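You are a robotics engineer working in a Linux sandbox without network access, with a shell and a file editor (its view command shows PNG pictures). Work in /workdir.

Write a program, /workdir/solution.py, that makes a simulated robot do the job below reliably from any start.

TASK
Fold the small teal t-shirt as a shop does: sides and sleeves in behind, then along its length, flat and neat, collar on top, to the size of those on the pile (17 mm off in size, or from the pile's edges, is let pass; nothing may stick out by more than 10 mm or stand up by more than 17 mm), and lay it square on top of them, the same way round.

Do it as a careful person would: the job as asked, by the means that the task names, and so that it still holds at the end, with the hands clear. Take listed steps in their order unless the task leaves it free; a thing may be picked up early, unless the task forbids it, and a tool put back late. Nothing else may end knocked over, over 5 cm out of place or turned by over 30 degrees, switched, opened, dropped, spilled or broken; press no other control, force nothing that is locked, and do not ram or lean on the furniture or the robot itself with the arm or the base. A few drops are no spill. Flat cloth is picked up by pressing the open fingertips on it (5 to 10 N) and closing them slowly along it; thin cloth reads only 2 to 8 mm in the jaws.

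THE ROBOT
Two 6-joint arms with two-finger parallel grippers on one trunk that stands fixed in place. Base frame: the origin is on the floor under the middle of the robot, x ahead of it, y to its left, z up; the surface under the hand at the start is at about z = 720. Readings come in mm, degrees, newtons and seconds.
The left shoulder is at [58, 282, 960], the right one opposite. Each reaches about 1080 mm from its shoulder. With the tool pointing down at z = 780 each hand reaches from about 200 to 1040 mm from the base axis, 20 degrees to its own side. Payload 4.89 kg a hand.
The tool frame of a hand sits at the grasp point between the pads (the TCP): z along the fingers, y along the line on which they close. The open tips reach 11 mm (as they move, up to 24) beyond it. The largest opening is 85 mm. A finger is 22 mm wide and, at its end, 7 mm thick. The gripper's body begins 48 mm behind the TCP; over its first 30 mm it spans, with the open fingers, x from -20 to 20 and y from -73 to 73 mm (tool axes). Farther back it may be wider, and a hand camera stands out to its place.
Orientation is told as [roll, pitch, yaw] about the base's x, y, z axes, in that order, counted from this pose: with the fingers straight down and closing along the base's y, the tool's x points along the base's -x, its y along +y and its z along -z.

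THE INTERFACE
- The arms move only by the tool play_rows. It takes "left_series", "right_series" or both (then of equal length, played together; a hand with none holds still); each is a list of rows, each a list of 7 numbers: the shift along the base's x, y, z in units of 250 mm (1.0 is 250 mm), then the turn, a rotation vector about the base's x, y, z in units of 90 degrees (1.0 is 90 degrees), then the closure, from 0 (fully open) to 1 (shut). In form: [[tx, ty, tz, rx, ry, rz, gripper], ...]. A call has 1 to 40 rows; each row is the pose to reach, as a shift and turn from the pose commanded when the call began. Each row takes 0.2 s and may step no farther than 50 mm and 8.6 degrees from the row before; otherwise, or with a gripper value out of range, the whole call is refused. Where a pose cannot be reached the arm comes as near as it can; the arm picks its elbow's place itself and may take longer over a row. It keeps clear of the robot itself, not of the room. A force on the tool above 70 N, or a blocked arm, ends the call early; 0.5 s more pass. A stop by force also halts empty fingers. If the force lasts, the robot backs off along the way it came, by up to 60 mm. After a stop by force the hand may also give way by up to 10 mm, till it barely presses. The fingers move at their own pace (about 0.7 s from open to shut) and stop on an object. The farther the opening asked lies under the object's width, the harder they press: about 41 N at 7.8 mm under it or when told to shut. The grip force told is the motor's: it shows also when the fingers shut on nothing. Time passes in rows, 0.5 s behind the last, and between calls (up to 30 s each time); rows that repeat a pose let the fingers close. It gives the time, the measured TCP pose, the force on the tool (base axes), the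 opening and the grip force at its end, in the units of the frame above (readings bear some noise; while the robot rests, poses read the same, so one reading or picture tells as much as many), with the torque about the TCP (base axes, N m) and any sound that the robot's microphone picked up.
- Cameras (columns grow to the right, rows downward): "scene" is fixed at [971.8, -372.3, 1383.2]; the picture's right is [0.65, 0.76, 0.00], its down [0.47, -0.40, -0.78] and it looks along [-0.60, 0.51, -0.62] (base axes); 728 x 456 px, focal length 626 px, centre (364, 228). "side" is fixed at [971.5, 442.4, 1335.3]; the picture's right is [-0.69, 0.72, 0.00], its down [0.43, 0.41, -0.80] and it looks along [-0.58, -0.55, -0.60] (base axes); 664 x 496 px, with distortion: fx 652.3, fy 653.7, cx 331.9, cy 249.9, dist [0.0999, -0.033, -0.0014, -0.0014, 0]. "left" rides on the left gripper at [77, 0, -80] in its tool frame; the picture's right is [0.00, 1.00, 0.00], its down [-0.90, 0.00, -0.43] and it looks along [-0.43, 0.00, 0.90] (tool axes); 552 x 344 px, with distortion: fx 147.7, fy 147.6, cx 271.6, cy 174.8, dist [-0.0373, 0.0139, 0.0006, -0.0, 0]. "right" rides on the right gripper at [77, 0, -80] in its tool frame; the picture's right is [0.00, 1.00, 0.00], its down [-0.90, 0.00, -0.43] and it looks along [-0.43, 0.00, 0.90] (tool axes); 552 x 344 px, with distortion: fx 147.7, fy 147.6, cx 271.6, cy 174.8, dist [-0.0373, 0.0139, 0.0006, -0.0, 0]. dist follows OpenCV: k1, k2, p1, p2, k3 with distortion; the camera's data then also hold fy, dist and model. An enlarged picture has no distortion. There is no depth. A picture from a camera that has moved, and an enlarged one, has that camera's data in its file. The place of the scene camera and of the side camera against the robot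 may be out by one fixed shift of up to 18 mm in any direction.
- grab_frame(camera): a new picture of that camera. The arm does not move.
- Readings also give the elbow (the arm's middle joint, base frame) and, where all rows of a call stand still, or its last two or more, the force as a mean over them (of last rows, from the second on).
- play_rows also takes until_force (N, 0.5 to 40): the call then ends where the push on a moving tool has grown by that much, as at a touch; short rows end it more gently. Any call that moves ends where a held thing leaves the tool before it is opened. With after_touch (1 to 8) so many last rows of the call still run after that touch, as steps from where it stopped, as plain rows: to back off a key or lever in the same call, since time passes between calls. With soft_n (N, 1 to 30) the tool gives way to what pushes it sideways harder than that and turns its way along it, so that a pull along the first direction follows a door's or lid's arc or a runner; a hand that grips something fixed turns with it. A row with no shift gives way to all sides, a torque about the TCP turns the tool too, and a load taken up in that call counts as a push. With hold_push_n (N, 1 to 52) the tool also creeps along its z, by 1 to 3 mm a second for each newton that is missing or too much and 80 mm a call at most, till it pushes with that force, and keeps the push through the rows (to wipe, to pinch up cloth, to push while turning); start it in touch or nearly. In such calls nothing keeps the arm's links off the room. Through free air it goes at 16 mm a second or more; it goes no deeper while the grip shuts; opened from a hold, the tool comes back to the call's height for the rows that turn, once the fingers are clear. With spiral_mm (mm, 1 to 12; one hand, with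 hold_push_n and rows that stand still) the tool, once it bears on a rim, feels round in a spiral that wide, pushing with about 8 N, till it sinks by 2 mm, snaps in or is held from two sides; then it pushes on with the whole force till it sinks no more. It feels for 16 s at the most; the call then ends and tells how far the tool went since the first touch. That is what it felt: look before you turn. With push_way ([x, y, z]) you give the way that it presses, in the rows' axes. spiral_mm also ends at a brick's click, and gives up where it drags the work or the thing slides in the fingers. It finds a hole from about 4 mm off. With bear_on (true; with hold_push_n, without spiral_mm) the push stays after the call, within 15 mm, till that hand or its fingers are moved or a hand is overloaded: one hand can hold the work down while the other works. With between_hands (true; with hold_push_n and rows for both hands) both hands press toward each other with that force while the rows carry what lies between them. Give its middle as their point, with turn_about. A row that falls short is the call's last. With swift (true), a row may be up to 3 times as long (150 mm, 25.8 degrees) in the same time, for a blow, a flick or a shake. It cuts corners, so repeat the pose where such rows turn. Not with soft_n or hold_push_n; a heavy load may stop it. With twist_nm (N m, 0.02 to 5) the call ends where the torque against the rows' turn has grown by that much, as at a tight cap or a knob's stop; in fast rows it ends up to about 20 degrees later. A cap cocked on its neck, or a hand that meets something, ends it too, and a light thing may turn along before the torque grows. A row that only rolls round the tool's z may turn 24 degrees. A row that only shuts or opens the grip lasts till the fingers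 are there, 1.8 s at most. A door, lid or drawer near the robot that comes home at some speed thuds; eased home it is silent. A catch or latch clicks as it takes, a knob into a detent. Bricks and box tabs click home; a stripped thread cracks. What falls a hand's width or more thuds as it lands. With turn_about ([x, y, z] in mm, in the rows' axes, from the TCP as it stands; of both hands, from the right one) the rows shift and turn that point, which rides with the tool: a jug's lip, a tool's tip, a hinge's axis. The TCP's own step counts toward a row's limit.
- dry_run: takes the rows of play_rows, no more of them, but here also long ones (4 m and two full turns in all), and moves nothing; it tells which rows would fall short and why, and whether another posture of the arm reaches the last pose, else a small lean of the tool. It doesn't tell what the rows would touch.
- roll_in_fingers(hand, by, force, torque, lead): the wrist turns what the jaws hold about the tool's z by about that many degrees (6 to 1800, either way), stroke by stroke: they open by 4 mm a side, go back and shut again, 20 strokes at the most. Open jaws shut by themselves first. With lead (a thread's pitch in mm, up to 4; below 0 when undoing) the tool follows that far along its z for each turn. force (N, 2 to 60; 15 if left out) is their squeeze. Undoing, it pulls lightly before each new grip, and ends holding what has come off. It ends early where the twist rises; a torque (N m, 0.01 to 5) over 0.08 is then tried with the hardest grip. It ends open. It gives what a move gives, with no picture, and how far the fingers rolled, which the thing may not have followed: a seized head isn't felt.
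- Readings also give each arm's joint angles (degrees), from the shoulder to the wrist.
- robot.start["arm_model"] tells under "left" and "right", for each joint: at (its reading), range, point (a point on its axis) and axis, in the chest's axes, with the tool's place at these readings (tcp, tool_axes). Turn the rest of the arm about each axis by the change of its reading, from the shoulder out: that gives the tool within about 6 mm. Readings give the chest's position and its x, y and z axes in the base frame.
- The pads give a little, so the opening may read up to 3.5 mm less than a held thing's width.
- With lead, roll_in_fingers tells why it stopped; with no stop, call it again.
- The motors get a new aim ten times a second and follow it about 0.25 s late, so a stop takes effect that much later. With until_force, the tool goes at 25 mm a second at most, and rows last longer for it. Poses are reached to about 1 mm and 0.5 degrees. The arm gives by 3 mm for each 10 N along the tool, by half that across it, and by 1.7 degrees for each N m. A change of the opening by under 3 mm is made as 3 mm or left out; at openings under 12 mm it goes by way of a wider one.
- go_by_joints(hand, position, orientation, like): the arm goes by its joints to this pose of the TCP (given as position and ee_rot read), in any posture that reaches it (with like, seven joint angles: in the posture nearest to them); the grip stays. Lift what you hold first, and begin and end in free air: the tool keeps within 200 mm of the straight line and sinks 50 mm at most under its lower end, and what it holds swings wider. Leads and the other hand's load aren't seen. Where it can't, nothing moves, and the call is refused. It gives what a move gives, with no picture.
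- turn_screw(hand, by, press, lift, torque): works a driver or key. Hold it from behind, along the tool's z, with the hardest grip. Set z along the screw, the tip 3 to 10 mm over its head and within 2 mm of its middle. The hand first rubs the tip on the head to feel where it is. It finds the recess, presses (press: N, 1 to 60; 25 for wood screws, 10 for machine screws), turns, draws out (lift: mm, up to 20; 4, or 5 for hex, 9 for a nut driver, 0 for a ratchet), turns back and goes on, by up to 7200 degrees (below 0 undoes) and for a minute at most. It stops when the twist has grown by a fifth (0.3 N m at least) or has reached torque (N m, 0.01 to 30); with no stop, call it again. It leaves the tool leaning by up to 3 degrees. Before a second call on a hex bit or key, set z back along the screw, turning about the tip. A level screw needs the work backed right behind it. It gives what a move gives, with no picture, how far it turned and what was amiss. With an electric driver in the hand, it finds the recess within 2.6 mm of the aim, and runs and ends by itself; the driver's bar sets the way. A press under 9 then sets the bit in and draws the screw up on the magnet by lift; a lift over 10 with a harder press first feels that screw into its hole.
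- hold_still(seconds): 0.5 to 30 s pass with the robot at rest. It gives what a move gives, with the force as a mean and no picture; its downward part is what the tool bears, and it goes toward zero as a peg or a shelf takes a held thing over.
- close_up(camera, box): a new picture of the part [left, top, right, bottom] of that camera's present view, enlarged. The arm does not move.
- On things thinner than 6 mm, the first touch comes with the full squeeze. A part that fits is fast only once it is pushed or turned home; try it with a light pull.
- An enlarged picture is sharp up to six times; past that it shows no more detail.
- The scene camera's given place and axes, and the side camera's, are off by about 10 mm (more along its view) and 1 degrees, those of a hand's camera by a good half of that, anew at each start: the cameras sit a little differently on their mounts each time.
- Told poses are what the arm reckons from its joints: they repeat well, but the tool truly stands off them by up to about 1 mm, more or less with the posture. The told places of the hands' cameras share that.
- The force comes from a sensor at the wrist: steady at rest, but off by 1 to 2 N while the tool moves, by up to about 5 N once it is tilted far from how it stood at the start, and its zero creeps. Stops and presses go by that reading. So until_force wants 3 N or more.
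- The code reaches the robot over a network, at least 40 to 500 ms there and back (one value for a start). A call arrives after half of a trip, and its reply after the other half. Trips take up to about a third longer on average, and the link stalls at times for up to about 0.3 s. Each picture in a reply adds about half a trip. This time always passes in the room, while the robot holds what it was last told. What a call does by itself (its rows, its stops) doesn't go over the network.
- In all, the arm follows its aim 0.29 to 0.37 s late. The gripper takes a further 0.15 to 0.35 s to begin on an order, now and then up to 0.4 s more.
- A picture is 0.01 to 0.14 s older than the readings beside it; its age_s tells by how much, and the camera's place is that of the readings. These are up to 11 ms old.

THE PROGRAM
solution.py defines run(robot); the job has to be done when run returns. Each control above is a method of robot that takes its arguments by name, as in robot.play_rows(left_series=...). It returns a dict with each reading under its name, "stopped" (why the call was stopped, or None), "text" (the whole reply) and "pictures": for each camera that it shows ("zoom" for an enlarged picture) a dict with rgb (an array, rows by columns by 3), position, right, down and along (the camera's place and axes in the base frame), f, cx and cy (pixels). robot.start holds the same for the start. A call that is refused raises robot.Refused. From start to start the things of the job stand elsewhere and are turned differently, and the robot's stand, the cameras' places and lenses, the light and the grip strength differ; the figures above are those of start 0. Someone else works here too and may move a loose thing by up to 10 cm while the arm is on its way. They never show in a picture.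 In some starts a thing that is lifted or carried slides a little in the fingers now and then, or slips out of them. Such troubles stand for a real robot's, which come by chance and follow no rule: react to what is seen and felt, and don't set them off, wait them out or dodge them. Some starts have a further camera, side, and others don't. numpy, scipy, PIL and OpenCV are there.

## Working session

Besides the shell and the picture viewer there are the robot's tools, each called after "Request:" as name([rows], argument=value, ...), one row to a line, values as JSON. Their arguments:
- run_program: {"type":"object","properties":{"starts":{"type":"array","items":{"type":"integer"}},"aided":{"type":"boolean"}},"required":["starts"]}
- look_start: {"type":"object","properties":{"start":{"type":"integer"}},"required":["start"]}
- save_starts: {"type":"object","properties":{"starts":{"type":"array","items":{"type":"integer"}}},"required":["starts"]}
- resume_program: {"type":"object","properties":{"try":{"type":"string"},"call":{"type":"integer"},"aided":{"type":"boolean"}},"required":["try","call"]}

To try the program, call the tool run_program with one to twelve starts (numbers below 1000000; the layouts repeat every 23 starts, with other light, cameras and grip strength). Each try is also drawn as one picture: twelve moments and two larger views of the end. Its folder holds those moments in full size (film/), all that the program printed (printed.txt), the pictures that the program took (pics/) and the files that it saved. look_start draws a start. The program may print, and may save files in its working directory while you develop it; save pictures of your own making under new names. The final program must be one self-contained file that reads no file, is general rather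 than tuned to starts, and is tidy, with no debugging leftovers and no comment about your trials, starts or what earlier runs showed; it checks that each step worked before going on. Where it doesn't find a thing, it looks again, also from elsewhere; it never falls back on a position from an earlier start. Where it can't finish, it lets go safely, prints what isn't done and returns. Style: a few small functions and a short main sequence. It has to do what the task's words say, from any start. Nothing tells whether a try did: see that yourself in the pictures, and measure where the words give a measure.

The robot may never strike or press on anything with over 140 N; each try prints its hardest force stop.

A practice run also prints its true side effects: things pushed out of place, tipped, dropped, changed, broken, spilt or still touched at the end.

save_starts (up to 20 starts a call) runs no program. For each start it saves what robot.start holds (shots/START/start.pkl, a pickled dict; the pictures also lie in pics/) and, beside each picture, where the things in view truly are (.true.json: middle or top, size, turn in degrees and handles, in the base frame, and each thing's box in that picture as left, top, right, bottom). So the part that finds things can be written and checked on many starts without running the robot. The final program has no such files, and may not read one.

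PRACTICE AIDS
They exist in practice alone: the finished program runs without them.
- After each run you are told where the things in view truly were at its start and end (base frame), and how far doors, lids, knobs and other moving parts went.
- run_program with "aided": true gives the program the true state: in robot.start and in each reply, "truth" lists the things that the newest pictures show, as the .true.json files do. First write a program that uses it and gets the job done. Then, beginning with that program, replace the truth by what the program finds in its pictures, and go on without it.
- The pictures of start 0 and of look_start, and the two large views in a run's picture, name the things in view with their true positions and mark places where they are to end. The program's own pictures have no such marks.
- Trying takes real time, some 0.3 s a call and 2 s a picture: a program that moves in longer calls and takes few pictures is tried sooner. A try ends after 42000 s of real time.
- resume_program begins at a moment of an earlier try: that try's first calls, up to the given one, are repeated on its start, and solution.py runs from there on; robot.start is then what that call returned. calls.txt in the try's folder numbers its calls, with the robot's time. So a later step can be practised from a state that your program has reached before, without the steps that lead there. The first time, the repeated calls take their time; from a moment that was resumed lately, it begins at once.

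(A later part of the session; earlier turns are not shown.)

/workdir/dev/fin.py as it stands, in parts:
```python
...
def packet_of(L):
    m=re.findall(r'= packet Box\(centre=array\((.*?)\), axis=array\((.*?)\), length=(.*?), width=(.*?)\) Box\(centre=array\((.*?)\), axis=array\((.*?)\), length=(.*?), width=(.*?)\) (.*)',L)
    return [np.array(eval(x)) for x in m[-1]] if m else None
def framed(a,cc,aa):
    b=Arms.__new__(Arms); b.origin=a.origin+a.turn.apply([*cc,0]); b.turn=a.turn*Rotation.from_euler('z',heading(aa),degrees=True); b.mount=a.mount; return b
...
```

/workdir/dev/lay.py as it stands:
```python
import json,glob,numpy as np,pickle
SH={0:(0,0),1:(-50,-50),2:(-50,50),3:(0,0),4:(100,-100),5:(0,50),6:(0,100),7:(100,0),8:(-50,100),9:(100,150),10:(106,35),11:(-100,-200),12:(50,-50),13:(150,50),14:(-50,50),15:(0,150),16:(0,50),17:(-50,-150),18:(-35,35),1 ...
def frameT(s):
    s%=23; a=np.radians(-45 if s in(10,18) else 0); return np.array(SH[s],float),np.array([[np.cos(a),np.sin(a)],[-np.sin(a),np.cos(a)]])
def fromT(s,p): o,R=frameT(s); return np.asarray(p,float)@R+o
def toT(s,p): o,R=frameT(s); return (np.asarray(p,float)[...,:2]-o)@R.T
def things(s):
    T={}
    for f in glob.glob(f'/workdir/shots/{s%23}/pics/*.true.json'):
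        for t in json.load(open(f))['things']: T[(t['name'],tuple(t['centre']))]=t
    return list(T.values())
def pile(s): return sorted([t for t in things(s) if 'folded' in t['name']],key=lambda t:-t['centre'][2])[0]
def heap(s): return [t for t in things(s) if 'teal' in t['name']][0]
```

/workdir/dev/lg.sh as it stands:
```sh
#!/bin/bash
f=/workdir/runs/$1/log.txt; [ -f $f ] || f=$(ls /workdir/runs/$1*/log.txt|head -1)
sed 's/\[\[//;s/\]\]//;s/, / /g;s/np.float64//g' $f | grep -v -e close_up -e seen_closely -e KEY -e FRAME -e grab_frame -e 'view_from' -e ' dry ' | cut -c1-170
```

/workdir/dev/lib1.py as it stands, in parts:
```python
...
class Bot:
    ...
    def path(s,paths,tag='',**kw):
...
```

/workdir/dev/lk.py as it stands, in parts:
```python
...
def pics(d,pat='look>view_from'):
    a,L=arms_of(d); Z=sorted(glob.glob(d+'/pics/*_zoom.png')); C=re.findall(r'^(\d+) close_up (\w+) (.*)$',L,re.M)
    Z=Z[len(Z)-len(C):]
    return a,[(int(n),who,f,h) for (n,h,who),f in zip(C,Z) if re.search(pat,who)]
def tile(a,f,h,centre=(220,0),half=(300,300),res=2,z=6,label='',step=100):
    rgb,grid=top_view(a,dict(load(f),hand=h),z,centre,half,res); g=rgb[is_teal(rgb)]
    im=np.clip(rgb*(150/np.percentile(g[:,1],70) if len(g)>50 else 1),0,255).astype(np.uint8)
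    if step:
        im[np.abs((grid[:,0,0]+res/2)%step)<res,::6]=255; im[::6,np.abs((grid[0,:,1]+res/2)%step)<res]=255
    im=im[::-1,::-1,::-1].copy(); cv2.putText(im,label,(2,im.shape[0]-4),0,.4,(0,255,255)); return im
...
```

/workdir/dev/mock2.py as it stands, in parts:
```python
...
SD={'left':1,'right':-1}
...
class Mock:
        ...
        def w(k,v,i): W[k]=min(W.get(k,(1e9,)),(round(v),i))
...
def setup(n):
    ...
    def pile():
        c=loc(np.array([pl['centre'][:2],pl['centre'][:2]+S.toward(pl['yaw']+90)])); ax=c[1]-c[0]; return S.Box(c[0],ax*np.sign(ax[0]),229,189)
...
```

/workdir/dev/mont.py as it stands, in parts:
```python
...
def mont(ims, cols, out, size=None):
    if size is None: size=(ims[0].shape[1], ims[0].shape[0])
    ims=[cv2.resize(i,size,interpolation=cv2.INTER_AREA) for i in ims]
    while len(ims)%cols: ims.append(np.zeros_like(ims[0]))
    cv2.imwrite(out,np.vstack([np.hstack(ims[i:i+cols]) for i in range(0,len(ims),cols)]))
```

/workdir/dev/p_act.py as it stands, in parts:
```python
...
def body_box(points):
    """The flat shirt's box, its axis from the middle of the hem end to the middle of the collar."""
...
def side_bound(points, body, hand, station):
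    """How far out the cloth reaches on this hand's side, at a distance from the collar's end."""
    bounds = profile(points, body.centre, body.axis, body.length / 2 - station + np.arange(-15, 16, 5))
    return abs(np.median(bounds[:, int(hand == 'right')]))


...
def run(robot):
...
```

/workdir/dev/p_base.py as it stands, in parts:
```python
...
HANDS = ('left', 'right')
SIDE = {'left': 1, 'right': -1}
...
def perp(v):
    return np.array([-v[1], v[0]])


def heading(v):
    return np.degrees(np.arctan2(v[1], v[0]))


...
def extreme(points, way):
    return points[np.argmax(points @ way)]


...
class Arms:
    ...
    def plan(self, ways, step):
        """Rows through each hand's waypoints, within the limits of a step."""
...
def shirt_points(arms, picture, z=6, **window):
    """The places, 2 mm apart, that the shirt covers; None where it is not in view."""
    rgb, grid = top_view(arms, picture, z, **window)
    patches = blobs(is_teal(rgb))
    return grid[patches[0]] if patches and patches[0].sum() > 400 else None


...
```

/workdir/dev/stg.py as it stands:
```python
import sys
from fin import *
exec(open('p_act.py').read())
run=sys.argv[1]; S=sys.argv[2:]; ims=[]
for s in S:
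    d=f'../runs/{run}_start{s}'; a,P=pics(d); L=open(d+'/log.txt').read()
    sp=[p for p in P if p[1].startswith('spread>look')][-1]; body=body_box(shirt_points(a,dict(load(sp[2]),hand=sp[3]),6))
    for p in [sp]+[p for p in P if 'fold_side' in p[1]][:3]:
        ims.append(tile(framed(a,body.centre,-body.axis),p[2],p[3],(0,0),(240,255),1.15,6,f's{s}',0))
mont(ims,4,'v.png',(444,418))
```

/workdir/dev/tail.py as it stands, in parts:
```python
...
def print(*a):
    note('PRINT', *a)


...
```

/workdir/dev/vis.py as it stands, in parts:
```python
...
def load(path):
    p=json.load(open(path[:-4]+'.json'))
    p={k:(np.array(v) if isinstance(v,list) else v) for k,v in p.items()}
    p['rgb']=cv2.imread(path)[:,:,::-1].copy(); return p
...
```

```bash
cd /workdir/dev; cat > m4.py <<'P'
import sys,os
from mock2 import *
for n in map(int,sys.argv[1:]):
    if os.path.exists('log.txt'): os.remove('log.txt')
    S,m,st,loc=setup(n)
    c0=S.carry; pile=S.pile_box
    def carry(arms,ways,*a):
        if len(ways)==2 and len(ways['left'])==7:
            rows=arms.plan(ways,*a); p=pile(); M=np.array([p.axis,S.perp(p.axis)]); print('s',n,len(rows['left']),'rows; pile',round(S.heading(p.axis)))
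            for h in SD:
                r=rows[h]; P=(r[:,:2]-p.centre)@M.T; Ln=r[:,4:6]@M.T; idx=[0,len(r)//5]+[int(np.argmin(np.hypot(P[:,0]-(w[:2]-p.centre)@p.axis,r[:,2]-w[2])+abs(P[:,1]-(w[:2]-p.centre)@M[1]))) for w in ways[h]]
                print('  ',h[0],' '.join('(%3d %3d)'%tuple(Ln[i]) for i in idx), 'lateral range',Ln[:,1].min().round(),Ln[:,1].max().round())
        c0(arms,ways,*a)
    S.carry=carry; S.run(m)
P
(python3 m4.py 7 8 9 11 12 13 14 15 > /tmp/a.txt &  python3 m4.py 16 17 19 20 21 22 0 4 >/tmp/b.txt; wait); cat /tmp/a.txt /tmp/b.txt
```

```text
s 7 41 rows; pile 9
   l (  0  -4) ( 15  -6) ( 34 -18) ( 45 -26) ( 41 -23) ( 28  -8) ( 34  -4) ( 44  -4) ( 44  -7) lateral range -26.0 -5.0
   r (  2   4) ( 14   4) ( 19   4) ( 19   4) ( 19   4) ( 24   4) ( 34   4) ( 44   4) ( 44   2) lateral range 2.0 5.0
s 8 36 rows; pile 6
   l (  1  -4) ( 14  -7) ( 17 -28) ( 14 -28) ( 17 -28) ( 22 -28) ( 32 -28) ( 36 -25) ( 36 -25) lateral range -32.0 -5.0
   r (  2   4) ( 15   2) ( 17 -18) ( 14 -18) ( 17 -18) ( 22 -18) ( 32 -18) ( 36 -15) ( 36 -15) lateral range -22.0 5.0
s 9 39 rows; pile 11
   l (  0  -4) ( 11  -7) ( 26 -33) ( 14 -34) ( 14 -34) ( 25 -35) ( 25 -36) ( 30 -32) ( 26 -35) lateral range -37.0 -5.0
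   r (  2   4) ( 12   2) ( 26 -23) ( 22 -23) ( 18 -24) ( 25 -25) ( 25 -26) ( 30 -22) ( 26 -25) lateral range -27.0 5.0
s 11 47 rows; pile -5
   l (  1  -4) ( 15  -6) ( 40 -28) ( 58 -44) ( 58 -44) ( 37 -19) ( 34  -4) ( 44  -4) ( 44  -4) lateral range -44.0 -5.0
   r (  1   4) ( 13   4) ( 19   4) ( 19   4) ( 19   4) ( 24   4) ( 34   4) ( 44   4) ( 44   4) lateral range 5.0 5.0
s 12 39 rows; pile 14
   l (  0  -4) ( 12  -4) ( 27 -23) ( 35 -29) ( 32 -25) ( 25 -13) ( 32 -16) ( 37 -21) ( 37 -21) lateral range -29.0 -5.0
   r (  2   4) ( 13   4) ( 18   0) ( 19   2) ( 19   2) ( 23   0) ( 32  -6) ( 37 -11) ( 37 -11) lateral range -12.0 5.0
s 13 37 rows; pile 31
   l (  0  -4) ( 13  -4) ( 19 -16) ( 26 -17) ( 24 -13) ( 18 -15) ( 22 -25) ( 25 -31) ( 23 -34) lateral range -35.0 -4.0
   r (  4   4) ( 14   4) ( 16   0) ( 20   5) ( 20   5) ( 18  -5) ( 22 -15) ( 25 -21) ( 23 -24) lateral range -25.0 5.0
s 14 36 rows; pile 10
   l (  0  -4) ( 12  -4) ( 18 -13) ( 18 -13) ( 18 -13) ( 22 -16) ( 32 -19) ( 42  -4) ( 36  -3) lateral range -23.0 -3.0
   r (  2   4) ( 13   4) ( 18  -3) ( 18  -3) ( 18  -3) ( 22  -6) ( 32  -9) ( 42   5) ( 36   6) lateral range -13.0 7.0
s 15 37 rows; pile 33
   l (  0  -4) ( 10  -7) ( 14 -30) (  6 -14) (  4 -12) ( 12 -29) ( 16 -39) ( 17 -41) ( 13 -41) lateral range -42.0 -4.0
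   r (  4   4) ( 12   1) ( 14 -20) (  6  -4) (  4  -2) ( 12 -19) ( 16 -29) ( 17 -31) ( 13 -31) lateral range -32.0 5.0
s 16 34 rows; pile 20
   l (  0  -4) ( 10  -4) ( 19  -4) ( 19  -4) ( 19  -4) ( 22 -10) ( 30 -16) ( 37 -24) ( 37 -24) lateral range -25.0 -5.0
   r (  3   4) ( 12   4) ( 19   4) ( 19   4) ( 19   4) ( 22   0) ( 30  -6) ( 37 -14) ( 37 -14) lateral range -15.0 5.0
s 17 44 rows; pile -27
   l (  3  -4) ( 14  -4) ( 39 -12) ( 60 -20) ( 54 -18) ( 28  -6) ( 35  -5) ( 45  -5) ( 45  -5) lateral range -20.0 -4.0
   r (  0   4) ( 12   4) ( 20   5) ( 20   5) ( 20   5) ( 25   5) ( 35   5) ( 45   5) ( 45   5) lateral range 4.0 5.0
s 19 51 rows; pile -3
   l (  1  -4) ( 25 -13) ( 38 -27) ( 56 -44) ( 54 -43) ( 34 -19) ( 35  -7) ( 45  -5) ( 45  -5) lateral range -56.0 -5.0
   r (  1   4) ( 16   4) ( 20   0) ( 20  -3) ( 20  -3) ( 25   0) ( 35   2) ( 45   5) ( 45   5) lateral range -5.0 5.0
s 20 37 rows; pile -12
   l (  2  -4) ( 13  -4) ( 24  -6) ( 35 -10) ( 31  -9) ( 24  -4) ( 34  -4) ( 44  -4) ( 44  -4) lateral range -11.0 -5.0
   r (  0   4) ( 13   4) ( 19   4) ( 19   4) ( 19   4) ( 24   4) ( 34   4) ( 44   4) ( 44   4) lateral range 5.0 5.0
s 21 36 rows; pile 0
   l (  1  -5) ( 12  -5) ( 20  -5) ( 25 -10) ( 22  -6) ( 25  -5) ( 35  -5) ( 45  -5) ( 45  -5) lateral range -10.0 -5.0
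   r (  1   5) ( 12   5) ( 20   5) ( 20   5) ( 20   5) ( 25   5) ( 35   5) ( 45   5) ( 45   5) lateral range 5.0 5.0
s 22 40 rows; pile 13
   l (  0  -4) ( 14  -4) ( 21 -19) ( 27 -23) ( 24 -19) ( 22 -16) ( 31 -19) ( 45  -5) ( 45  -5) lateral range -24.0 -5.0
   r (  2   4) ( 14   4) ( 17  -3) ( 18   0) ( 18   0) ( 22  -6) ( 31  -9) ( 45   5) ( 45   5) lateral range -13.0 5.0
s 0 40 rows; pile -7
   l (  2  -4) ( 14  -4) ( 32 -18) ( 43 -27) ( 39 -25) ( 25 -10) ( 35  -7) ( 45  -5) ( 45  -5) lateral range -29.0 -5.0
   r (  1   4) ( 14   4) ( 20   0) ( 21  -3) ( 21  -3) ( 25   0) ( 35   2) ( 45   5) ( 45   5) lateral range -5.0 5.0
s 4 45 rows; pile -6
   l (  2  -4) ( 20  -8) ( 41 -20) ( 63 -34) ( 59 -31) ( 33 -11) ( 35  -5) ( 45  -5) ( 45  -5) lateral range -35.0 -5.0
   r (  1   4) ( 14   4) ( 20   5) ( 20   5) ( 20   5) ( 25   5) ( 35   5) ( 45   5) ( 45   5) lateral range 5.0 5.0
```

```bash
cd /workdir/dev; cat sv.py lk.py; ./lg.sh 019_start19 | tail -42 | cut -c1-190; python3 - <<'P'
from fin import *
ims=[]
for s in (11,19):
    d=f'../runs/019_start{s}'; a,P=pics(d); L=open(d+'/log.txt').read(); c,ax,ln,w,pc,pax,pl,pw,h=packet_of(L)
    for p in [p for p in P if 'draw_on>look' in p[1] or 'check_res' in p[1]]:
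        im=tile(framed(a,pc,pax),p[2],p[3],(-30,0),(200,150),1.0,h+10,f's{s}',0); cv2.rectangle(im,(150-94,170-114),(150+94,170+114),(255,255,255),1); ims.append(im)
mont(ims,6,'v.png',(300,400))
P
```

```text
import sys
from fin import *
run=sys.argv[1]; pat=sys.argv[2]; ims=[]
S=sys.argv[3:] or sorted([d.split('start')[1] for d in glob.glob(f'../runs/{run}_start*')],key=int)
for s in S:
    a,P=pics(f'../runs/{run}_start{s}',pat)
    for p in P:
        im=cv2.imread(p[2]); im=cv2.resize(im,(375,300),interpolation=cv2.INTER_AREA); cv2.putText(im,f's{s} {p[3]} {p[0]}',(2,294),0,.45,(0,255,255)); ims.append(im)
mont(ims,5,'v.png',(375,300))
import sys,re,glob,json,os
from p_base import *
from vis import load
from mont import mont
import pickle
def arms_of(d):
    L=open(d+'/log.txt').read(); o,ang,m=json.loads(re.findall(r'FRAME (.*)',L)[-1])
    a=Arms.__new__(Arms); a.origin=np.array(o); a.turn=Rotation.from_euler('z',ang,degrees=True); a.mount={h:np.array(v) for h,v in m.items()}
    return a,L
def pics(d,pat='look>view_from'):
    a,L=arms_of(d); Z=sorted(glob.glob(d+'/pics/*_zoom.png')); C=re.findall(r'^(\d+) close_up (\w+) (.*)$',L,re.M)
    Z=Z[len(Z)-len(C):]
    return a,[(int(n),who,f,h) for (n,h,who),f in zip(C,Z) if re.search(pat,who)]
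def tile(a,f,h,centre=(220,0),half=(300,300),res=2,z=6,label='',step=100):
    rgb,grid=top_view(a,dict(load(f),hand=h),z,centre,half,res); g=rgb[is_teal(rgb)]
    im=np.clip(rgb*(150/np.percentile(g[:,1],70) if len(g)>50 else 1),0,255).astype(np.uint8)
    if step:
        im[np.abs((grid[:,0,0]+res/2)%step)<res,::6]=255; im[::6,np.abs((grid[0,:,1]+res/2)%step)<res]=255
    im=im[::-1,::-1,::-1].copy(); cv2.putText(im,label,(2,im.shape[0]-4),0,.4,(0,255,255)); return im
if __name__=='__main__':
    run=sys.argv[1]; idx=[int(i) for i in sys.argv[2].split(',')]; res=float(sys.argv[3]); cols=int(sys.argv[4]); S=sys.argv[5:] or sorted([d.split('start')[1] for d in glob.glob(f'../runs/{run}_start*')],key=int)
    ims=[]
    for s in S:
        a,P=pics(f'../runs/{run}_start{s}')
        for i in idx:
            ims.append(tile(a,P[i][2],P[i][3],res=res,label=f's{s} #{P[i][0]}') if -len(P)<=i<len(P) else np.zeros((10,10,3),np.uint8))
    mont(ims,cols,'v.png',(int(600/res),)*2)
   = packet Box(centre=array([172.5 -13. ]) axis=array([1. 0.]) length=(221.0) width=(174.0)) Box(centre=array([ 322.55707907 -415.18319787]) axis=array([ 0.9986764  -0.0
115 [4316s t=227.0] stack>stack>pinch>approach l[275 63 109 -90 -9 -5] F[1.4 1.6 0.8] w40.3 r[274 -80 108 90 -9 5] F[0.1 -0.2 -0.3] w40.1  
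118 [4355s t=228.9] stack>stack>pinch l[268 63 2 -90 -9 -5] F[0.8 1.9 7.9] w40.8 r[272 -80 2 90 -9 5] F[-1.0 0.5 7.7] w40.3  
      T 81 8 5] [104 -41 6] [143 -39 21] [164 -57 11 neck [75 -12 2] open 0.26 top 761.0
119 [4447s t=230.9] stack>stack>pinch l[266 63 16 -90 -9 -5] F[0.6 0.4 1.0] w6.7 r[271 -80 15 90 -9 5] F[0.3 0.4 -0.6] w6.5  
      T 92 9 5] [115 -41 6] [154 -40 23] [174 -58 11 neck [86 -12 2] open 0.25 top 761.0
120 [4551s t=233.8] stack>stack l[202 63 319 -90 0 -5] F[1.0 0.2 0.9] w6.7 r[202 -80 324 90 0 5] F[0.0 0.3 -0.8] w6.5  
      T 181 5 142] [175 -63 157] [175 -46 184] [201 -56 211 neck [205 -12 123] open 0.08 top 1064.0
   = far 90
121 [4882s t=243.0] stack>stack l[371 -342 248 -93 35 -29] F[-3.7 -1.2 2.4] w6.0 r[363 -484 252 87 22 -5] F[0.1 0.6 -0.2] w6.5  
      T 366 -387 69] [347 -471 76] [350 -463 103] [379 -454 140 neck [399 -418 64] open 0.1 top 993.0
122 [5068s t=246.2] stack>stack l[211 -334 82 -93 45 -7] F[-3.0 -3.4 1.7] w6.0 r[198 -476 81 87 45 3] F[-0.4 0.5 -0.2] w6.0  
      T 362 -383 70] [329 -475 71] [311 -465 76] [309 -448 83 neck [390 -414 64] open 0.26 top 821.0
      T 362 -383 70] [329 -475 71] [311 -465 76] [308 -448 83 neck [390 -414 64] open 0.26 top 821.0
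      T 362 -383 70] [329 -475 71] [311 -465 76] [309 -448 83 neck [390 -414 64] open 0.26 top 821.0
125 [5185s t=248.7] stack>stack>let_go l[177 -332 152 -93 45 -7] F[-3.7 -3.1 1.9] w25.9 r[163 -474 152 87 45 3] F[-0.3 0.3 -1.0] w25.9  
      T 362 -383 70] [329 -475 71] [311 -465 76] [310 -448 83 neck [390 -414 64] open 0.28 top 822.0
128 [5229s t=259.4] draw_on>pinch>approach l[250 385 300 0 0 0] F[-0.4 0.3 1.1] w85.2 r[377 -431 169 87 -7 0] F[0.3 -0.2 0.0] w39.6  
130 [5262s t=261.3] draw_on>pinch r[382 -431 60 87 -7 0] F[0.3 0.3 3.0] w40.1  
      T 362 -383 68] [329 -475 68] [311 -465 74] [310 -448 80 neck [390 -414 62] open 0.28 top 819.0
131 [5335s t=263.4] draw_on>pinch r[369 -431 75 87 -7 1] F[0.6 -0.2 -0.9] w1.9  
      T 350 -383 71] [316 -474 69] [299 -464 75] [298 -447 80 neck [372 -412 86] open 0.27 top 821.0
132 [5374s t=264.7] draw_on r[402 -426 75 87 -25 1] F[0.7 -0.4 -0.7] w1.9  
      T 351 -383 71] [317 -474 68] [304 -464 75] [308 -446 81 neck [408 -407 86] open 0.29 top 826.0
133 [5416s t=267.0] draw_on>let_go r[436 -428 145 87 -18 1] F[1.0 -0.4 -1.0] w28.1  
      T 351 -383 70] [316 -475 69] [303 -464 75] [305 -447 81 neck [401 -407 65] open 0.29 top 822.0
136 [5434s t=274.6] draw_on>pinch>approach l[250 385 300 0 0 0] F[0.0 0.5 1.6] w85.2 r[393 -429 168 87 -7 0] F[0.3 0.0 -0.3] w40.1  
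138 [5454s t=276.4] draw_on>pinch r[395 -429 60 87 -7 0] F[0.5 0.8 2.6] w40.1  
      T 351 -383 69] [316 -475 67] [303 -464 73] [305 -447 79 neck [401 -407 63] open 0.29 top 820.0
139 [5510s t=278.4] draw_on>pinch r[383 -428 75 87 -7 0] F[0.5 0.2 -0.7] w1.7  
      T 340 -382 70] [304 -475 68] [292 -464 74] [296 -446 80 neck [386 -405 86] open 0.29 top 825.0
140 [5552s t=279.9] draw_on r[407 -426 75 87 -25 1] F[0.7 -0.3 -1.0] w1.7  
      T 340 -382 67] [307 -475 67] [297 -463 74] [304 -444 83 neck [412 -403 85] open 0.29 top 832.0
141 [5594s t=282.4] draw_on>let_go r[441 -427 145 87 -17 1] F[0.4 -0.4 -1.1] w27.6  
      T 340 -381 67] [305 -476 67] [296 -463 73] [299 -446 82 neck [403 -403 64] open 0.3 top 828.0
142 [5649s t=287.9] pat>pat l[232 -337 72 -93 12 -18] F[-1.8 0.3 4.1] w11.5 r[224 -485 72 87 13 -2] F[0.2 0.5 3.0] w11.5  
      T 341 -381 68] [303 -477 68] [294 -464 73] [297 -447 82 neck [397 -403 64] open 0.29 top 819.0
143 [5677s t=289.2] pat>pat l[233 -336 142 -93 11 -17] F[-2.9 0.6 2.0] w11.5 r[224 -485 142 87 12 -1] F[-0.5 -0.4 -0.4] w11.5  
      T 340 -381 68] [304 -477 68] [295 -464 73] [297 -446 82 neck [397 -403 64] open 0.29 top 820.0
150 [5711s t=300.7] _run_code>pat l[250 385 300 0 0 0] F[1.0 0.3 1.1] w85.2 r[249 -386 300 0 0 0] F[-0.1 -0.6 -0.7] w84.7  
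PRINT Not done: the shirt lies on the pile but is off the pile's size or edges
155 [5722s t=304.6] _run_code>withdraw l[250 385 300 0 0 0] F[0.8 0.0 1.3] w85.2 r[249 -386 299 0 0 0] F[0.1 0.2 0.0] w84.7  
```

View /workdir/dev/v.png

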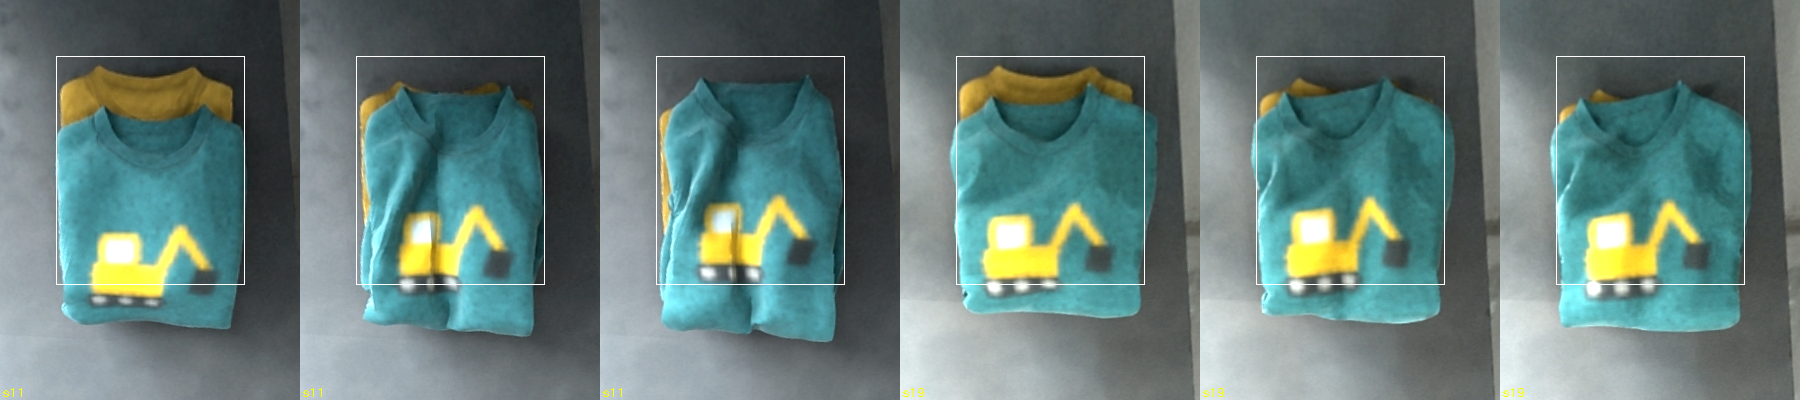

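View /workdir/runs/019_start11/film.png

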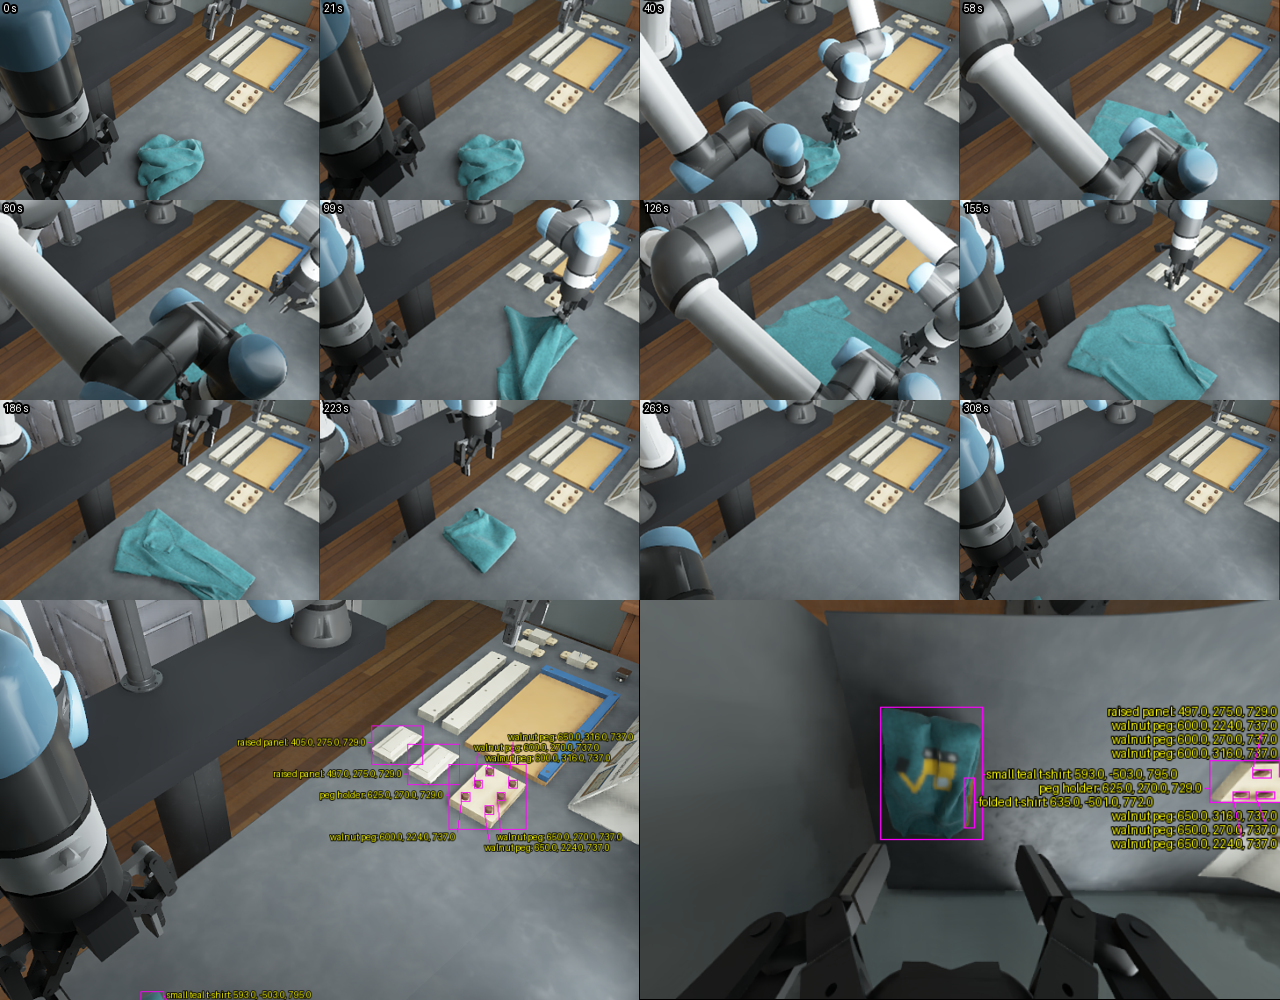

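```bash
cd /workdir; python3 -c "
import json,glob
f=sorted(glob.glob('shots/11/pics/*.true.json'))[0]; d=json.load(open(f)); print(d.keys())
for t in d['things']:
    if 'shirt' in t['name']: print(t)
"; ls runs/019_start11; ls runs/019_start11/film; grep -A2 'draw_on>pinch ' runs/019_start11/log.txt | cut -c1-170
```

```text
dict_keys(['time_s', 'things'])
{'name': 'small teal t-shirt', 'centre': [598.0, -149.0, 746.0], 'corners': [[511.0, -71.0, 725.0], [509.0, -195.0, 751.0], [652.0, -273.0, 727.0], [674.0, -63.0, 728.0]], 'top_z': 793.0, 'own_corners': [[612.0, -162.0, 721.0], [604.0, -95.0, 721.0], [599.0, -54.0, 725.0], [628.0, -243.0, 721.0]], 'lies_open': 0.24, 'neck': [645.0, -43.0, 721.0], 'box': [144, 111, 234, 178]}
{'name': 'folded t-shirt', 'centre': [663.0, -503.0, 772.0], 'size': [189.0, 229.0, 21.0], 'yaw': -95.0, 'tilt': 0, 'foot_top_z': [762.0, 782.0], 'box': [-15, 132, 105, 210]}
{'name': 'folded t-shirt', 'centre': [662.0, -506.0, 751.0], 'size': [189.0, 229.0, 21.0], 'yaw': -94.0, 'tilt': 0, 'foot_top_z': [738.0, 763.0], 'box': [2, 130, 112, 201]}
{'name': 'folded t-shirt', 'centre': [667.0, -514.0, 730.0], 'size': [189.0, 229.0, 21.0], 'yaw': -97.0, 'tilt': 0, 'foot_top_z': [718.0, 742.0], 'box': [34, 131, 116, 201]}
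calls.txt
film
film.png
log.txt
pics
printed.txt
solution.py
00_0s.png
01_21s.png
02_40s.png
03_58s.png
04_80s.png
05_99s.png
06_126s.png
07_155s.png
08_186s.png
09_223s.png
10_263s.png
11_308s.png
127 [5274s t=265.2] draw_on>pinch r[371 -446 61 86 -7 0] F[1.6 -0.1 2.7] w40.0  
      T [[341, -409, 63], [324, -481, 64], [301, -479, 70], [301, -482, 80]] neck [379, -446, 62] open 0.27 top 816.0
128 [5339s t=267.2] draw_on>pinch r[358 -446 77 86 -7 0] F[0.2 -0.9 -0.2] w2.3  
      T [[324, -408, 64], [308, -480, 65], [285, -478, 72], [286, -481, 81]] neck [358, -447, 77] open 0.26 top 818.0
129 [5390s t=268.7] draw_on r[410 -447 77 86 -25 2] F[-0.6 -2.3 -0.3] w2.3  
--
135 [5480s t=280.6] draw_on>pinch r[399 -446 61 86 -7 0] F[1.6 -0.9 2.0] w40.0  
      T [[330, -404, 68], [310, -481, 65], [296, -479, 69], [302, -481, 79]] neck [406, -450, 63] open 0.29 top 826.0
136 [5538s t=282.6] draw_on>pinch r[386 -446 77 86 -7 0] F[0.0 -1.1 -0.1] w2.3  
      T [[318, -403, 68], [298, -481, 67], [284, -478, 70], [293, -480, 81]] neck [387, -448, 79] open 0.29 top 827.0
137 [5577s t=284.0] draw_on r[419 -442 77 86 -25 2] F[-0.2 -2.0 -0.5] w2.3  
```

```bash
cd /workdir/dev; cat > sl.py <<'P'
import sys
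from fin import *
exec(open('p_act.py').read())
run=sys.argv[1]; S=sys.argv[2:] or sorted([d.split('start')[1] for d in glob.glob(f'../runs/{run}_start*')],key=int); ims=[]; rows=[]
for s in S:
    d=f'../runs/{run}_start{s}'; a,P=pics(d); L=open(d+'/log.txt').read()
    fs=[p for p in P if 'fold_side' in p[1]]
    if len(fs)<4: continue
    pts=lambda p,z:shirt_points(a,dict(load(p[2]),hand=p[3]),z)
    flat=pts([p for p in P if p[1].startswith('spread>look')][-1],6); body=body_box(flat)
    for k,h in enumerate(HANDS):
        out=-perp(body.axis)*SIDE[h]; so=lambda p:(body.length/2-(p-body.centre)@body.axis,(p-body.centre)@out)
        tip=lambda c:extreme(c[(c-body.centre)@body.axis>0.05*body.length],out)
        N=list(map(int,re.findall(r'^(\d+) grab_frame %s .*wide'%h,L,re.M))); n=N[0]; hp=lambda n:np.array(list(map(float,re.search(r'^%d \[.*?[lr]\[(\S+) (\S+) '%n,L,re.M).groups())))
        F=[x for x in sorted(glob.glob(d+f'/pics/*_{h}.png')) if not x.endswith(f'000_{h}.png')][-len(N):]
        near=[shirt_points(a,dict(load(f),hand=h),centre=body.centre+body.axis*(body.length/2-160)+out*90,half=(170,70),res=1.0) for f in F]
        done=pts(fs[2*k+1],10); sb=lambda c,st:side_bound(c,body,h,st)
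        rows.append((h,'s%-3s%s flat %3d %3d | moved %3d %3d | pinch %3d %3d | t %3d '%(s,h[0],*so(tip(flat)),*so(tip(pts(fs[2*k],6))),*so(hp(n-3)),so(hp(n-1))[0])+' '.join('%3d (%3d)'%(so(hp(m-1))[1],sb(c,85)) for m,c in zip(N,near))+' %3d | end %3d %3d %3d %3d %3d'%(so(hp(N[-1]+1))[1],*[sb(done,x) for x in(85,150,220,300,400)])+(' | left now %3d %3d %3d %3d %3d'%tuple(side_bound(done,body,'left',x) for x in(85,150,220,300,400)) if k else '')))
for h in HANDS: print('\n'.join(r[1] for r in rows if r[0]==h))
P
python3 sl.py 019; python3 stg.py 019 9 12 15
```

```text
s7  l flat 109 235 | moved 155 218 | pinch 154 213 | t 109 -12 (105) -43 ( 87) -51 | end  82  83  83  84  83
s8  l flat  88 207 | moved 136 198 | pinch 147 190 | t  95  14 ( 93)   1 ( 85)   0 | end  84  82  83  83  76
s9  l flat 105 246 | moved 164 227 | pinch 164 219 | t 111 -22 ( 95) -37 ( 87) -46 | end  87  86  88  85  83
s11 l flat 118 237 | moved 168 227 | pinch 168 221 | t 111 -20 (101) -44 ( 87) -50 | end  84  78  74  78  77
s12 l flat 112 240 | moved 160 230 | pinch 162 217 | t 111 -24 (100) -48 ( 90) -61 | end  83  80  79  87  86
s13 l flat 103 238 | moved 148 220 | pinch 153 214 | t 103 -14 (105) -43 ( 90) -55 | end  82  83  83  81  83
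s14 l flat 115 232 | moved 168 213 | pinch 171 209 | t 111  -1 (116) -41 ( 88) -44 | end  83  79  81  80  78
s15 l flat 111 242 | moved 163 223 | pinch 165 218 | t 111 -18 ( 98) -40 ( 89) -54 | end  84  82  84  84  81
s16 l flat 110 236 | moved 160 224 | pinch 163 218 | t 111 -15 (104) -42 ( 92) -58 | end  88  80  78  87  84
s19 l flat 102 232 | moved 152 215 | pinch 152 211 | t 103  -8 (105) -39 ( 88) -47 | end  87  86  87  85  78
s20 l flat  98 225 | moved 148 213 | pinch 152 211 | t 101  -4 ( 92) -15 ( 87) -20 | end  86  86  85  83  76
s21 l flat 107 218 | moved 124 213 | pinch 125 210 | t 107  -8 (103) -38 ( 91) -55 | end  80  79  81  81  53
s7  r flat  73 190 | moved  99 184 | pinch 112 177 | t  97  37 ( 96)  19 ( 91)   5 | end  87  90  94  91  82 | left now  82  83  83  86  83
s8  r flat  84 206 | moved 130 197 | pinch 133 189 | t  96  27 (105)  -2 ( 91) -11 | end  83  87  90  88  85 | left now  90  86  85  85  78
s9  r flat  74 199 | moved 103 194 | pinch 113 181 | t  98  29 ( 97)   8 ( 85)   2 | end  82  89  96  96  83 | left now  95  92  92  87  83
s11 r flat  75 200 | moved 101 194 | pinch 112 189 | t  98  27 (107)  -2 ( 90) -11 | end  89  93 101  99  86 | left now  82  78  74  78  77
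s12 r flat  84 202 | moved 113 187 | pinch 116 182 | t  98  35 (100)  14 ( 91)   2 | end  91  95  99  95  85 | left now  83  80  79  87  87
s13 r flat  79 197 | moved 104 195 | pinch 109 186 | t  97  25 (103)  -2 ( 88)  -9 | end  88  92  97  98  86 | left now  85  85  85  83  84
s14 r flat  80 189 | moved 115 182 | pinch 119 176 | t  97  41 (101)  17 ( 92)   4 | end  89  95  96  93  89 | left now  84  81  82  81  78
s15 r flat  78 190 | moved 101 184 | pinch 112 173 | t 100  39 ( 99)  21 ( 88)  16 | end  89  94  97  90  74 | left now  85  83  84  84  81
s16 r flat  87 203 | moved 125 188 | pinch 129 178 | t  98  37 (108)   4 ( 90)  -4 | end  92  92  93  92  83 | left now  88  82  80  87  84
s19 r flat  89 201 | moved 121 191 | pinch 127 180 | t  99  22 ( 96)   3 ( 87)  -4 | end  86  85  88  88  80 | left now  89  86  87  85  78
s20 r flat  97 236 | moved 147 214 | pinch 151 167 | t 100  34 (112)  -4 ( 85)  -6 | end  83  79  82  84  83 | left now 100  98  93  87  74
s21 r flat  72 181 | moved  94 176 | pinch 119 168 | t  96  37 ( 90)  29 ( 85)  28 | end  89  91  95  94  87 | left now  80  79  82  81  53
```

View /workdir/dev/v.png

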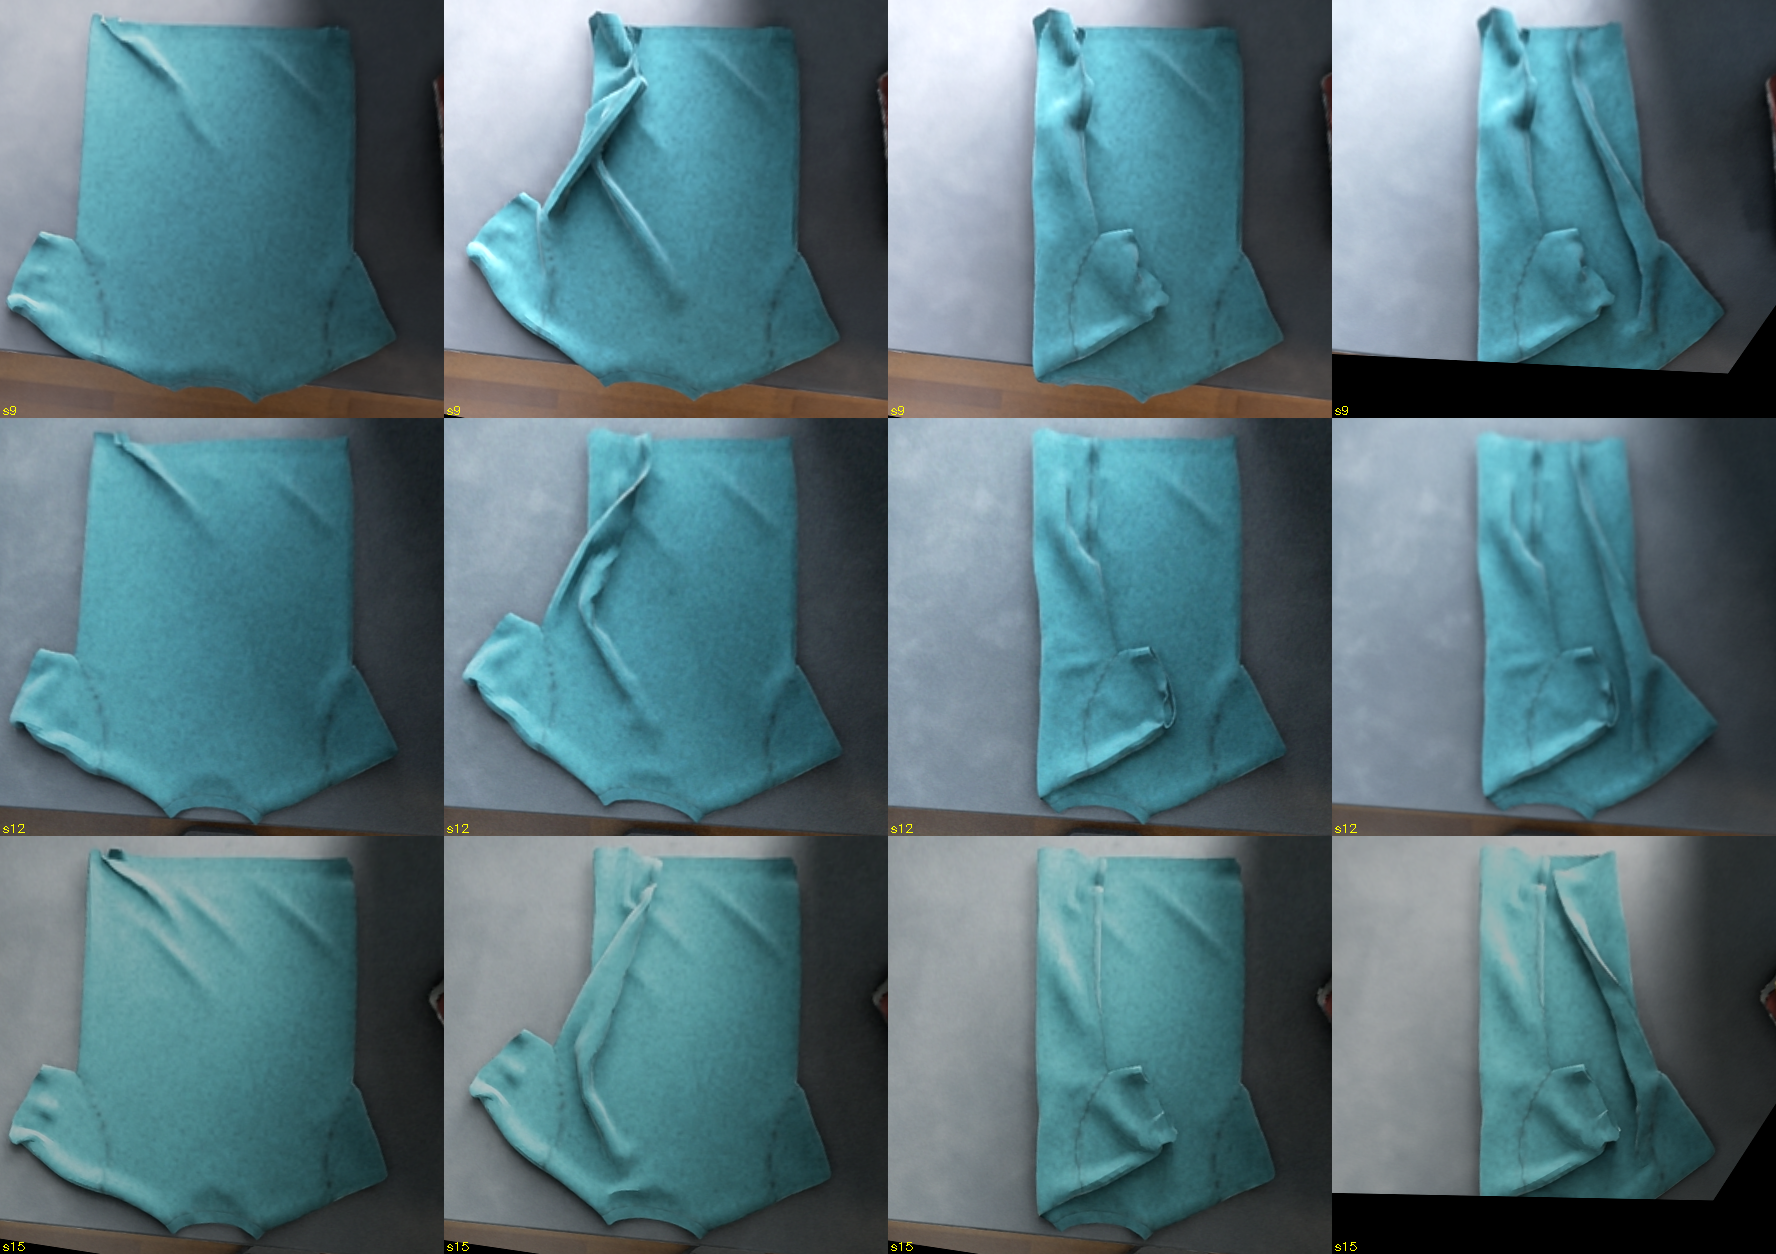

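```bash
cd /workdir/dev; python3 stg.py 019 20 21 11; ./lg.sh 019_start21 | grep -A22 '= body' | head -24 | cut -c1-150
```

```text
   = body Box(centre=array([279.793 -13.358]) axis=array([-0.999  0.042]) length=(449.7257587140452) width=(311.42330564076985)) left 84.5
   = side_bound 149.2335820104323
61 [3165s t=153.5] fold_sides>fold_side>fold_side>pinch>approach l[455 127 109 -3 0 -2] F[1.5 0.1 1.2] w32.0 r[249 -386 300 0 0 0] F[0.4 -1.0 0.3] w85
63 [3196s t=155.6] fold_sides>fold_side>fold_side>pinch l[455 125 1 -3 0 -2] F[0.1 0.8 5.4] w32.0  
      T 481 134 7] [488 -175 7] [117 -153 3] [164 202 12 neck [66 -15 6] open 0.88 top 745.0
64 [3264s t=157.7] fold_sides>fold_side>fold_side>pinch l[454 111 16 -3 0 -2] F[0.4 0.4 0.5] w2.4  
      T 483 113 30] [488 -175 7] [117 -153 3] [164 202 12 neck [66 -15 6] open 0.88 top 750.0
65 [3322s t=159.7] fold_side>fold_side>turn_over l[446 11 16 -2 1 25] F[0.9 -0.5 1.8] w2.4  
      T 474 7 30] [487 -180 7] [117 -153 3] [186 195 11 neck [68 -12 9] open 0.81 top 754.0
66 [3361s t=161.9] fold_sides>fold_side>fold_side>let_go l[445 -23 85 -2 1 25] F[1.2 -1.1 0.6] w28.4  
      T 474 15 11] [487 -180 7] [117 -153 3] [181 199 11 neck [68 -12 9] open 0.83 top 749.0
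69 [3378s t=168.3] fold_sides>fold_side>fold_side>pinch>approach l[187 200 109 -2 0 -3] F[0.8 -0.4 0.5] w32.5 r[249 -385 300 0 0 0] F[-0.2 -0.7 -0.6] 
71 [3406s t=170.4] fold_sides>fold_side>fold_side>pinch l[189 201 1 -2 0 -3] F[-0.2 0.7 7.0] w32.5  
      T 473 16 11] [487 -180 7] [117 -153 3] [185 198 2 neck [68 -12 9] open 0.83 top 748.0
72 [3461s t=172.5] fold_sides>fold_side>fold_side>pinch l[188 191 16 -2 0 -3] F[1.1 0.3 0.7] w2.8  
      T 472 16 11] [487 -180 7] [117 -153 3] [181 192 15 neck [68 -12 9] open 0.83 top 752.0
73 [3513s t=174.8] fold_side>fold_side>turn_over l[162 -17 24 -2 0 0] F[0.0 0.0 1.2] w2.8  
      T 472 12 14] [487 -180 7] [117 -153 3] [155 -15 23 neck [68 -13 8] open 0.71 top 763.0
      T 472 12 14] [487 -180 7] [117 -153 3] [155 -15 23 neck [68 -12 8] open 0.71 top 763.0
   = side_bound 103.38208602700257
75 [3545s t=176.1] fold_sides>fold_side>fold_side l[161 -47 23 -2 0 0] F[1.1 0.2 0.6] w2.8  
      T 471 12 15] [487 -180 7] [117 -153 2] [154 -45 23 neck [67 -14 5] open 0.67 top 763.0
      T 471 12 15] [487 -180 7] [117 -153 2] [154 -45 23 neck [67 -15 5] open 0.68 top 763.0
--
```

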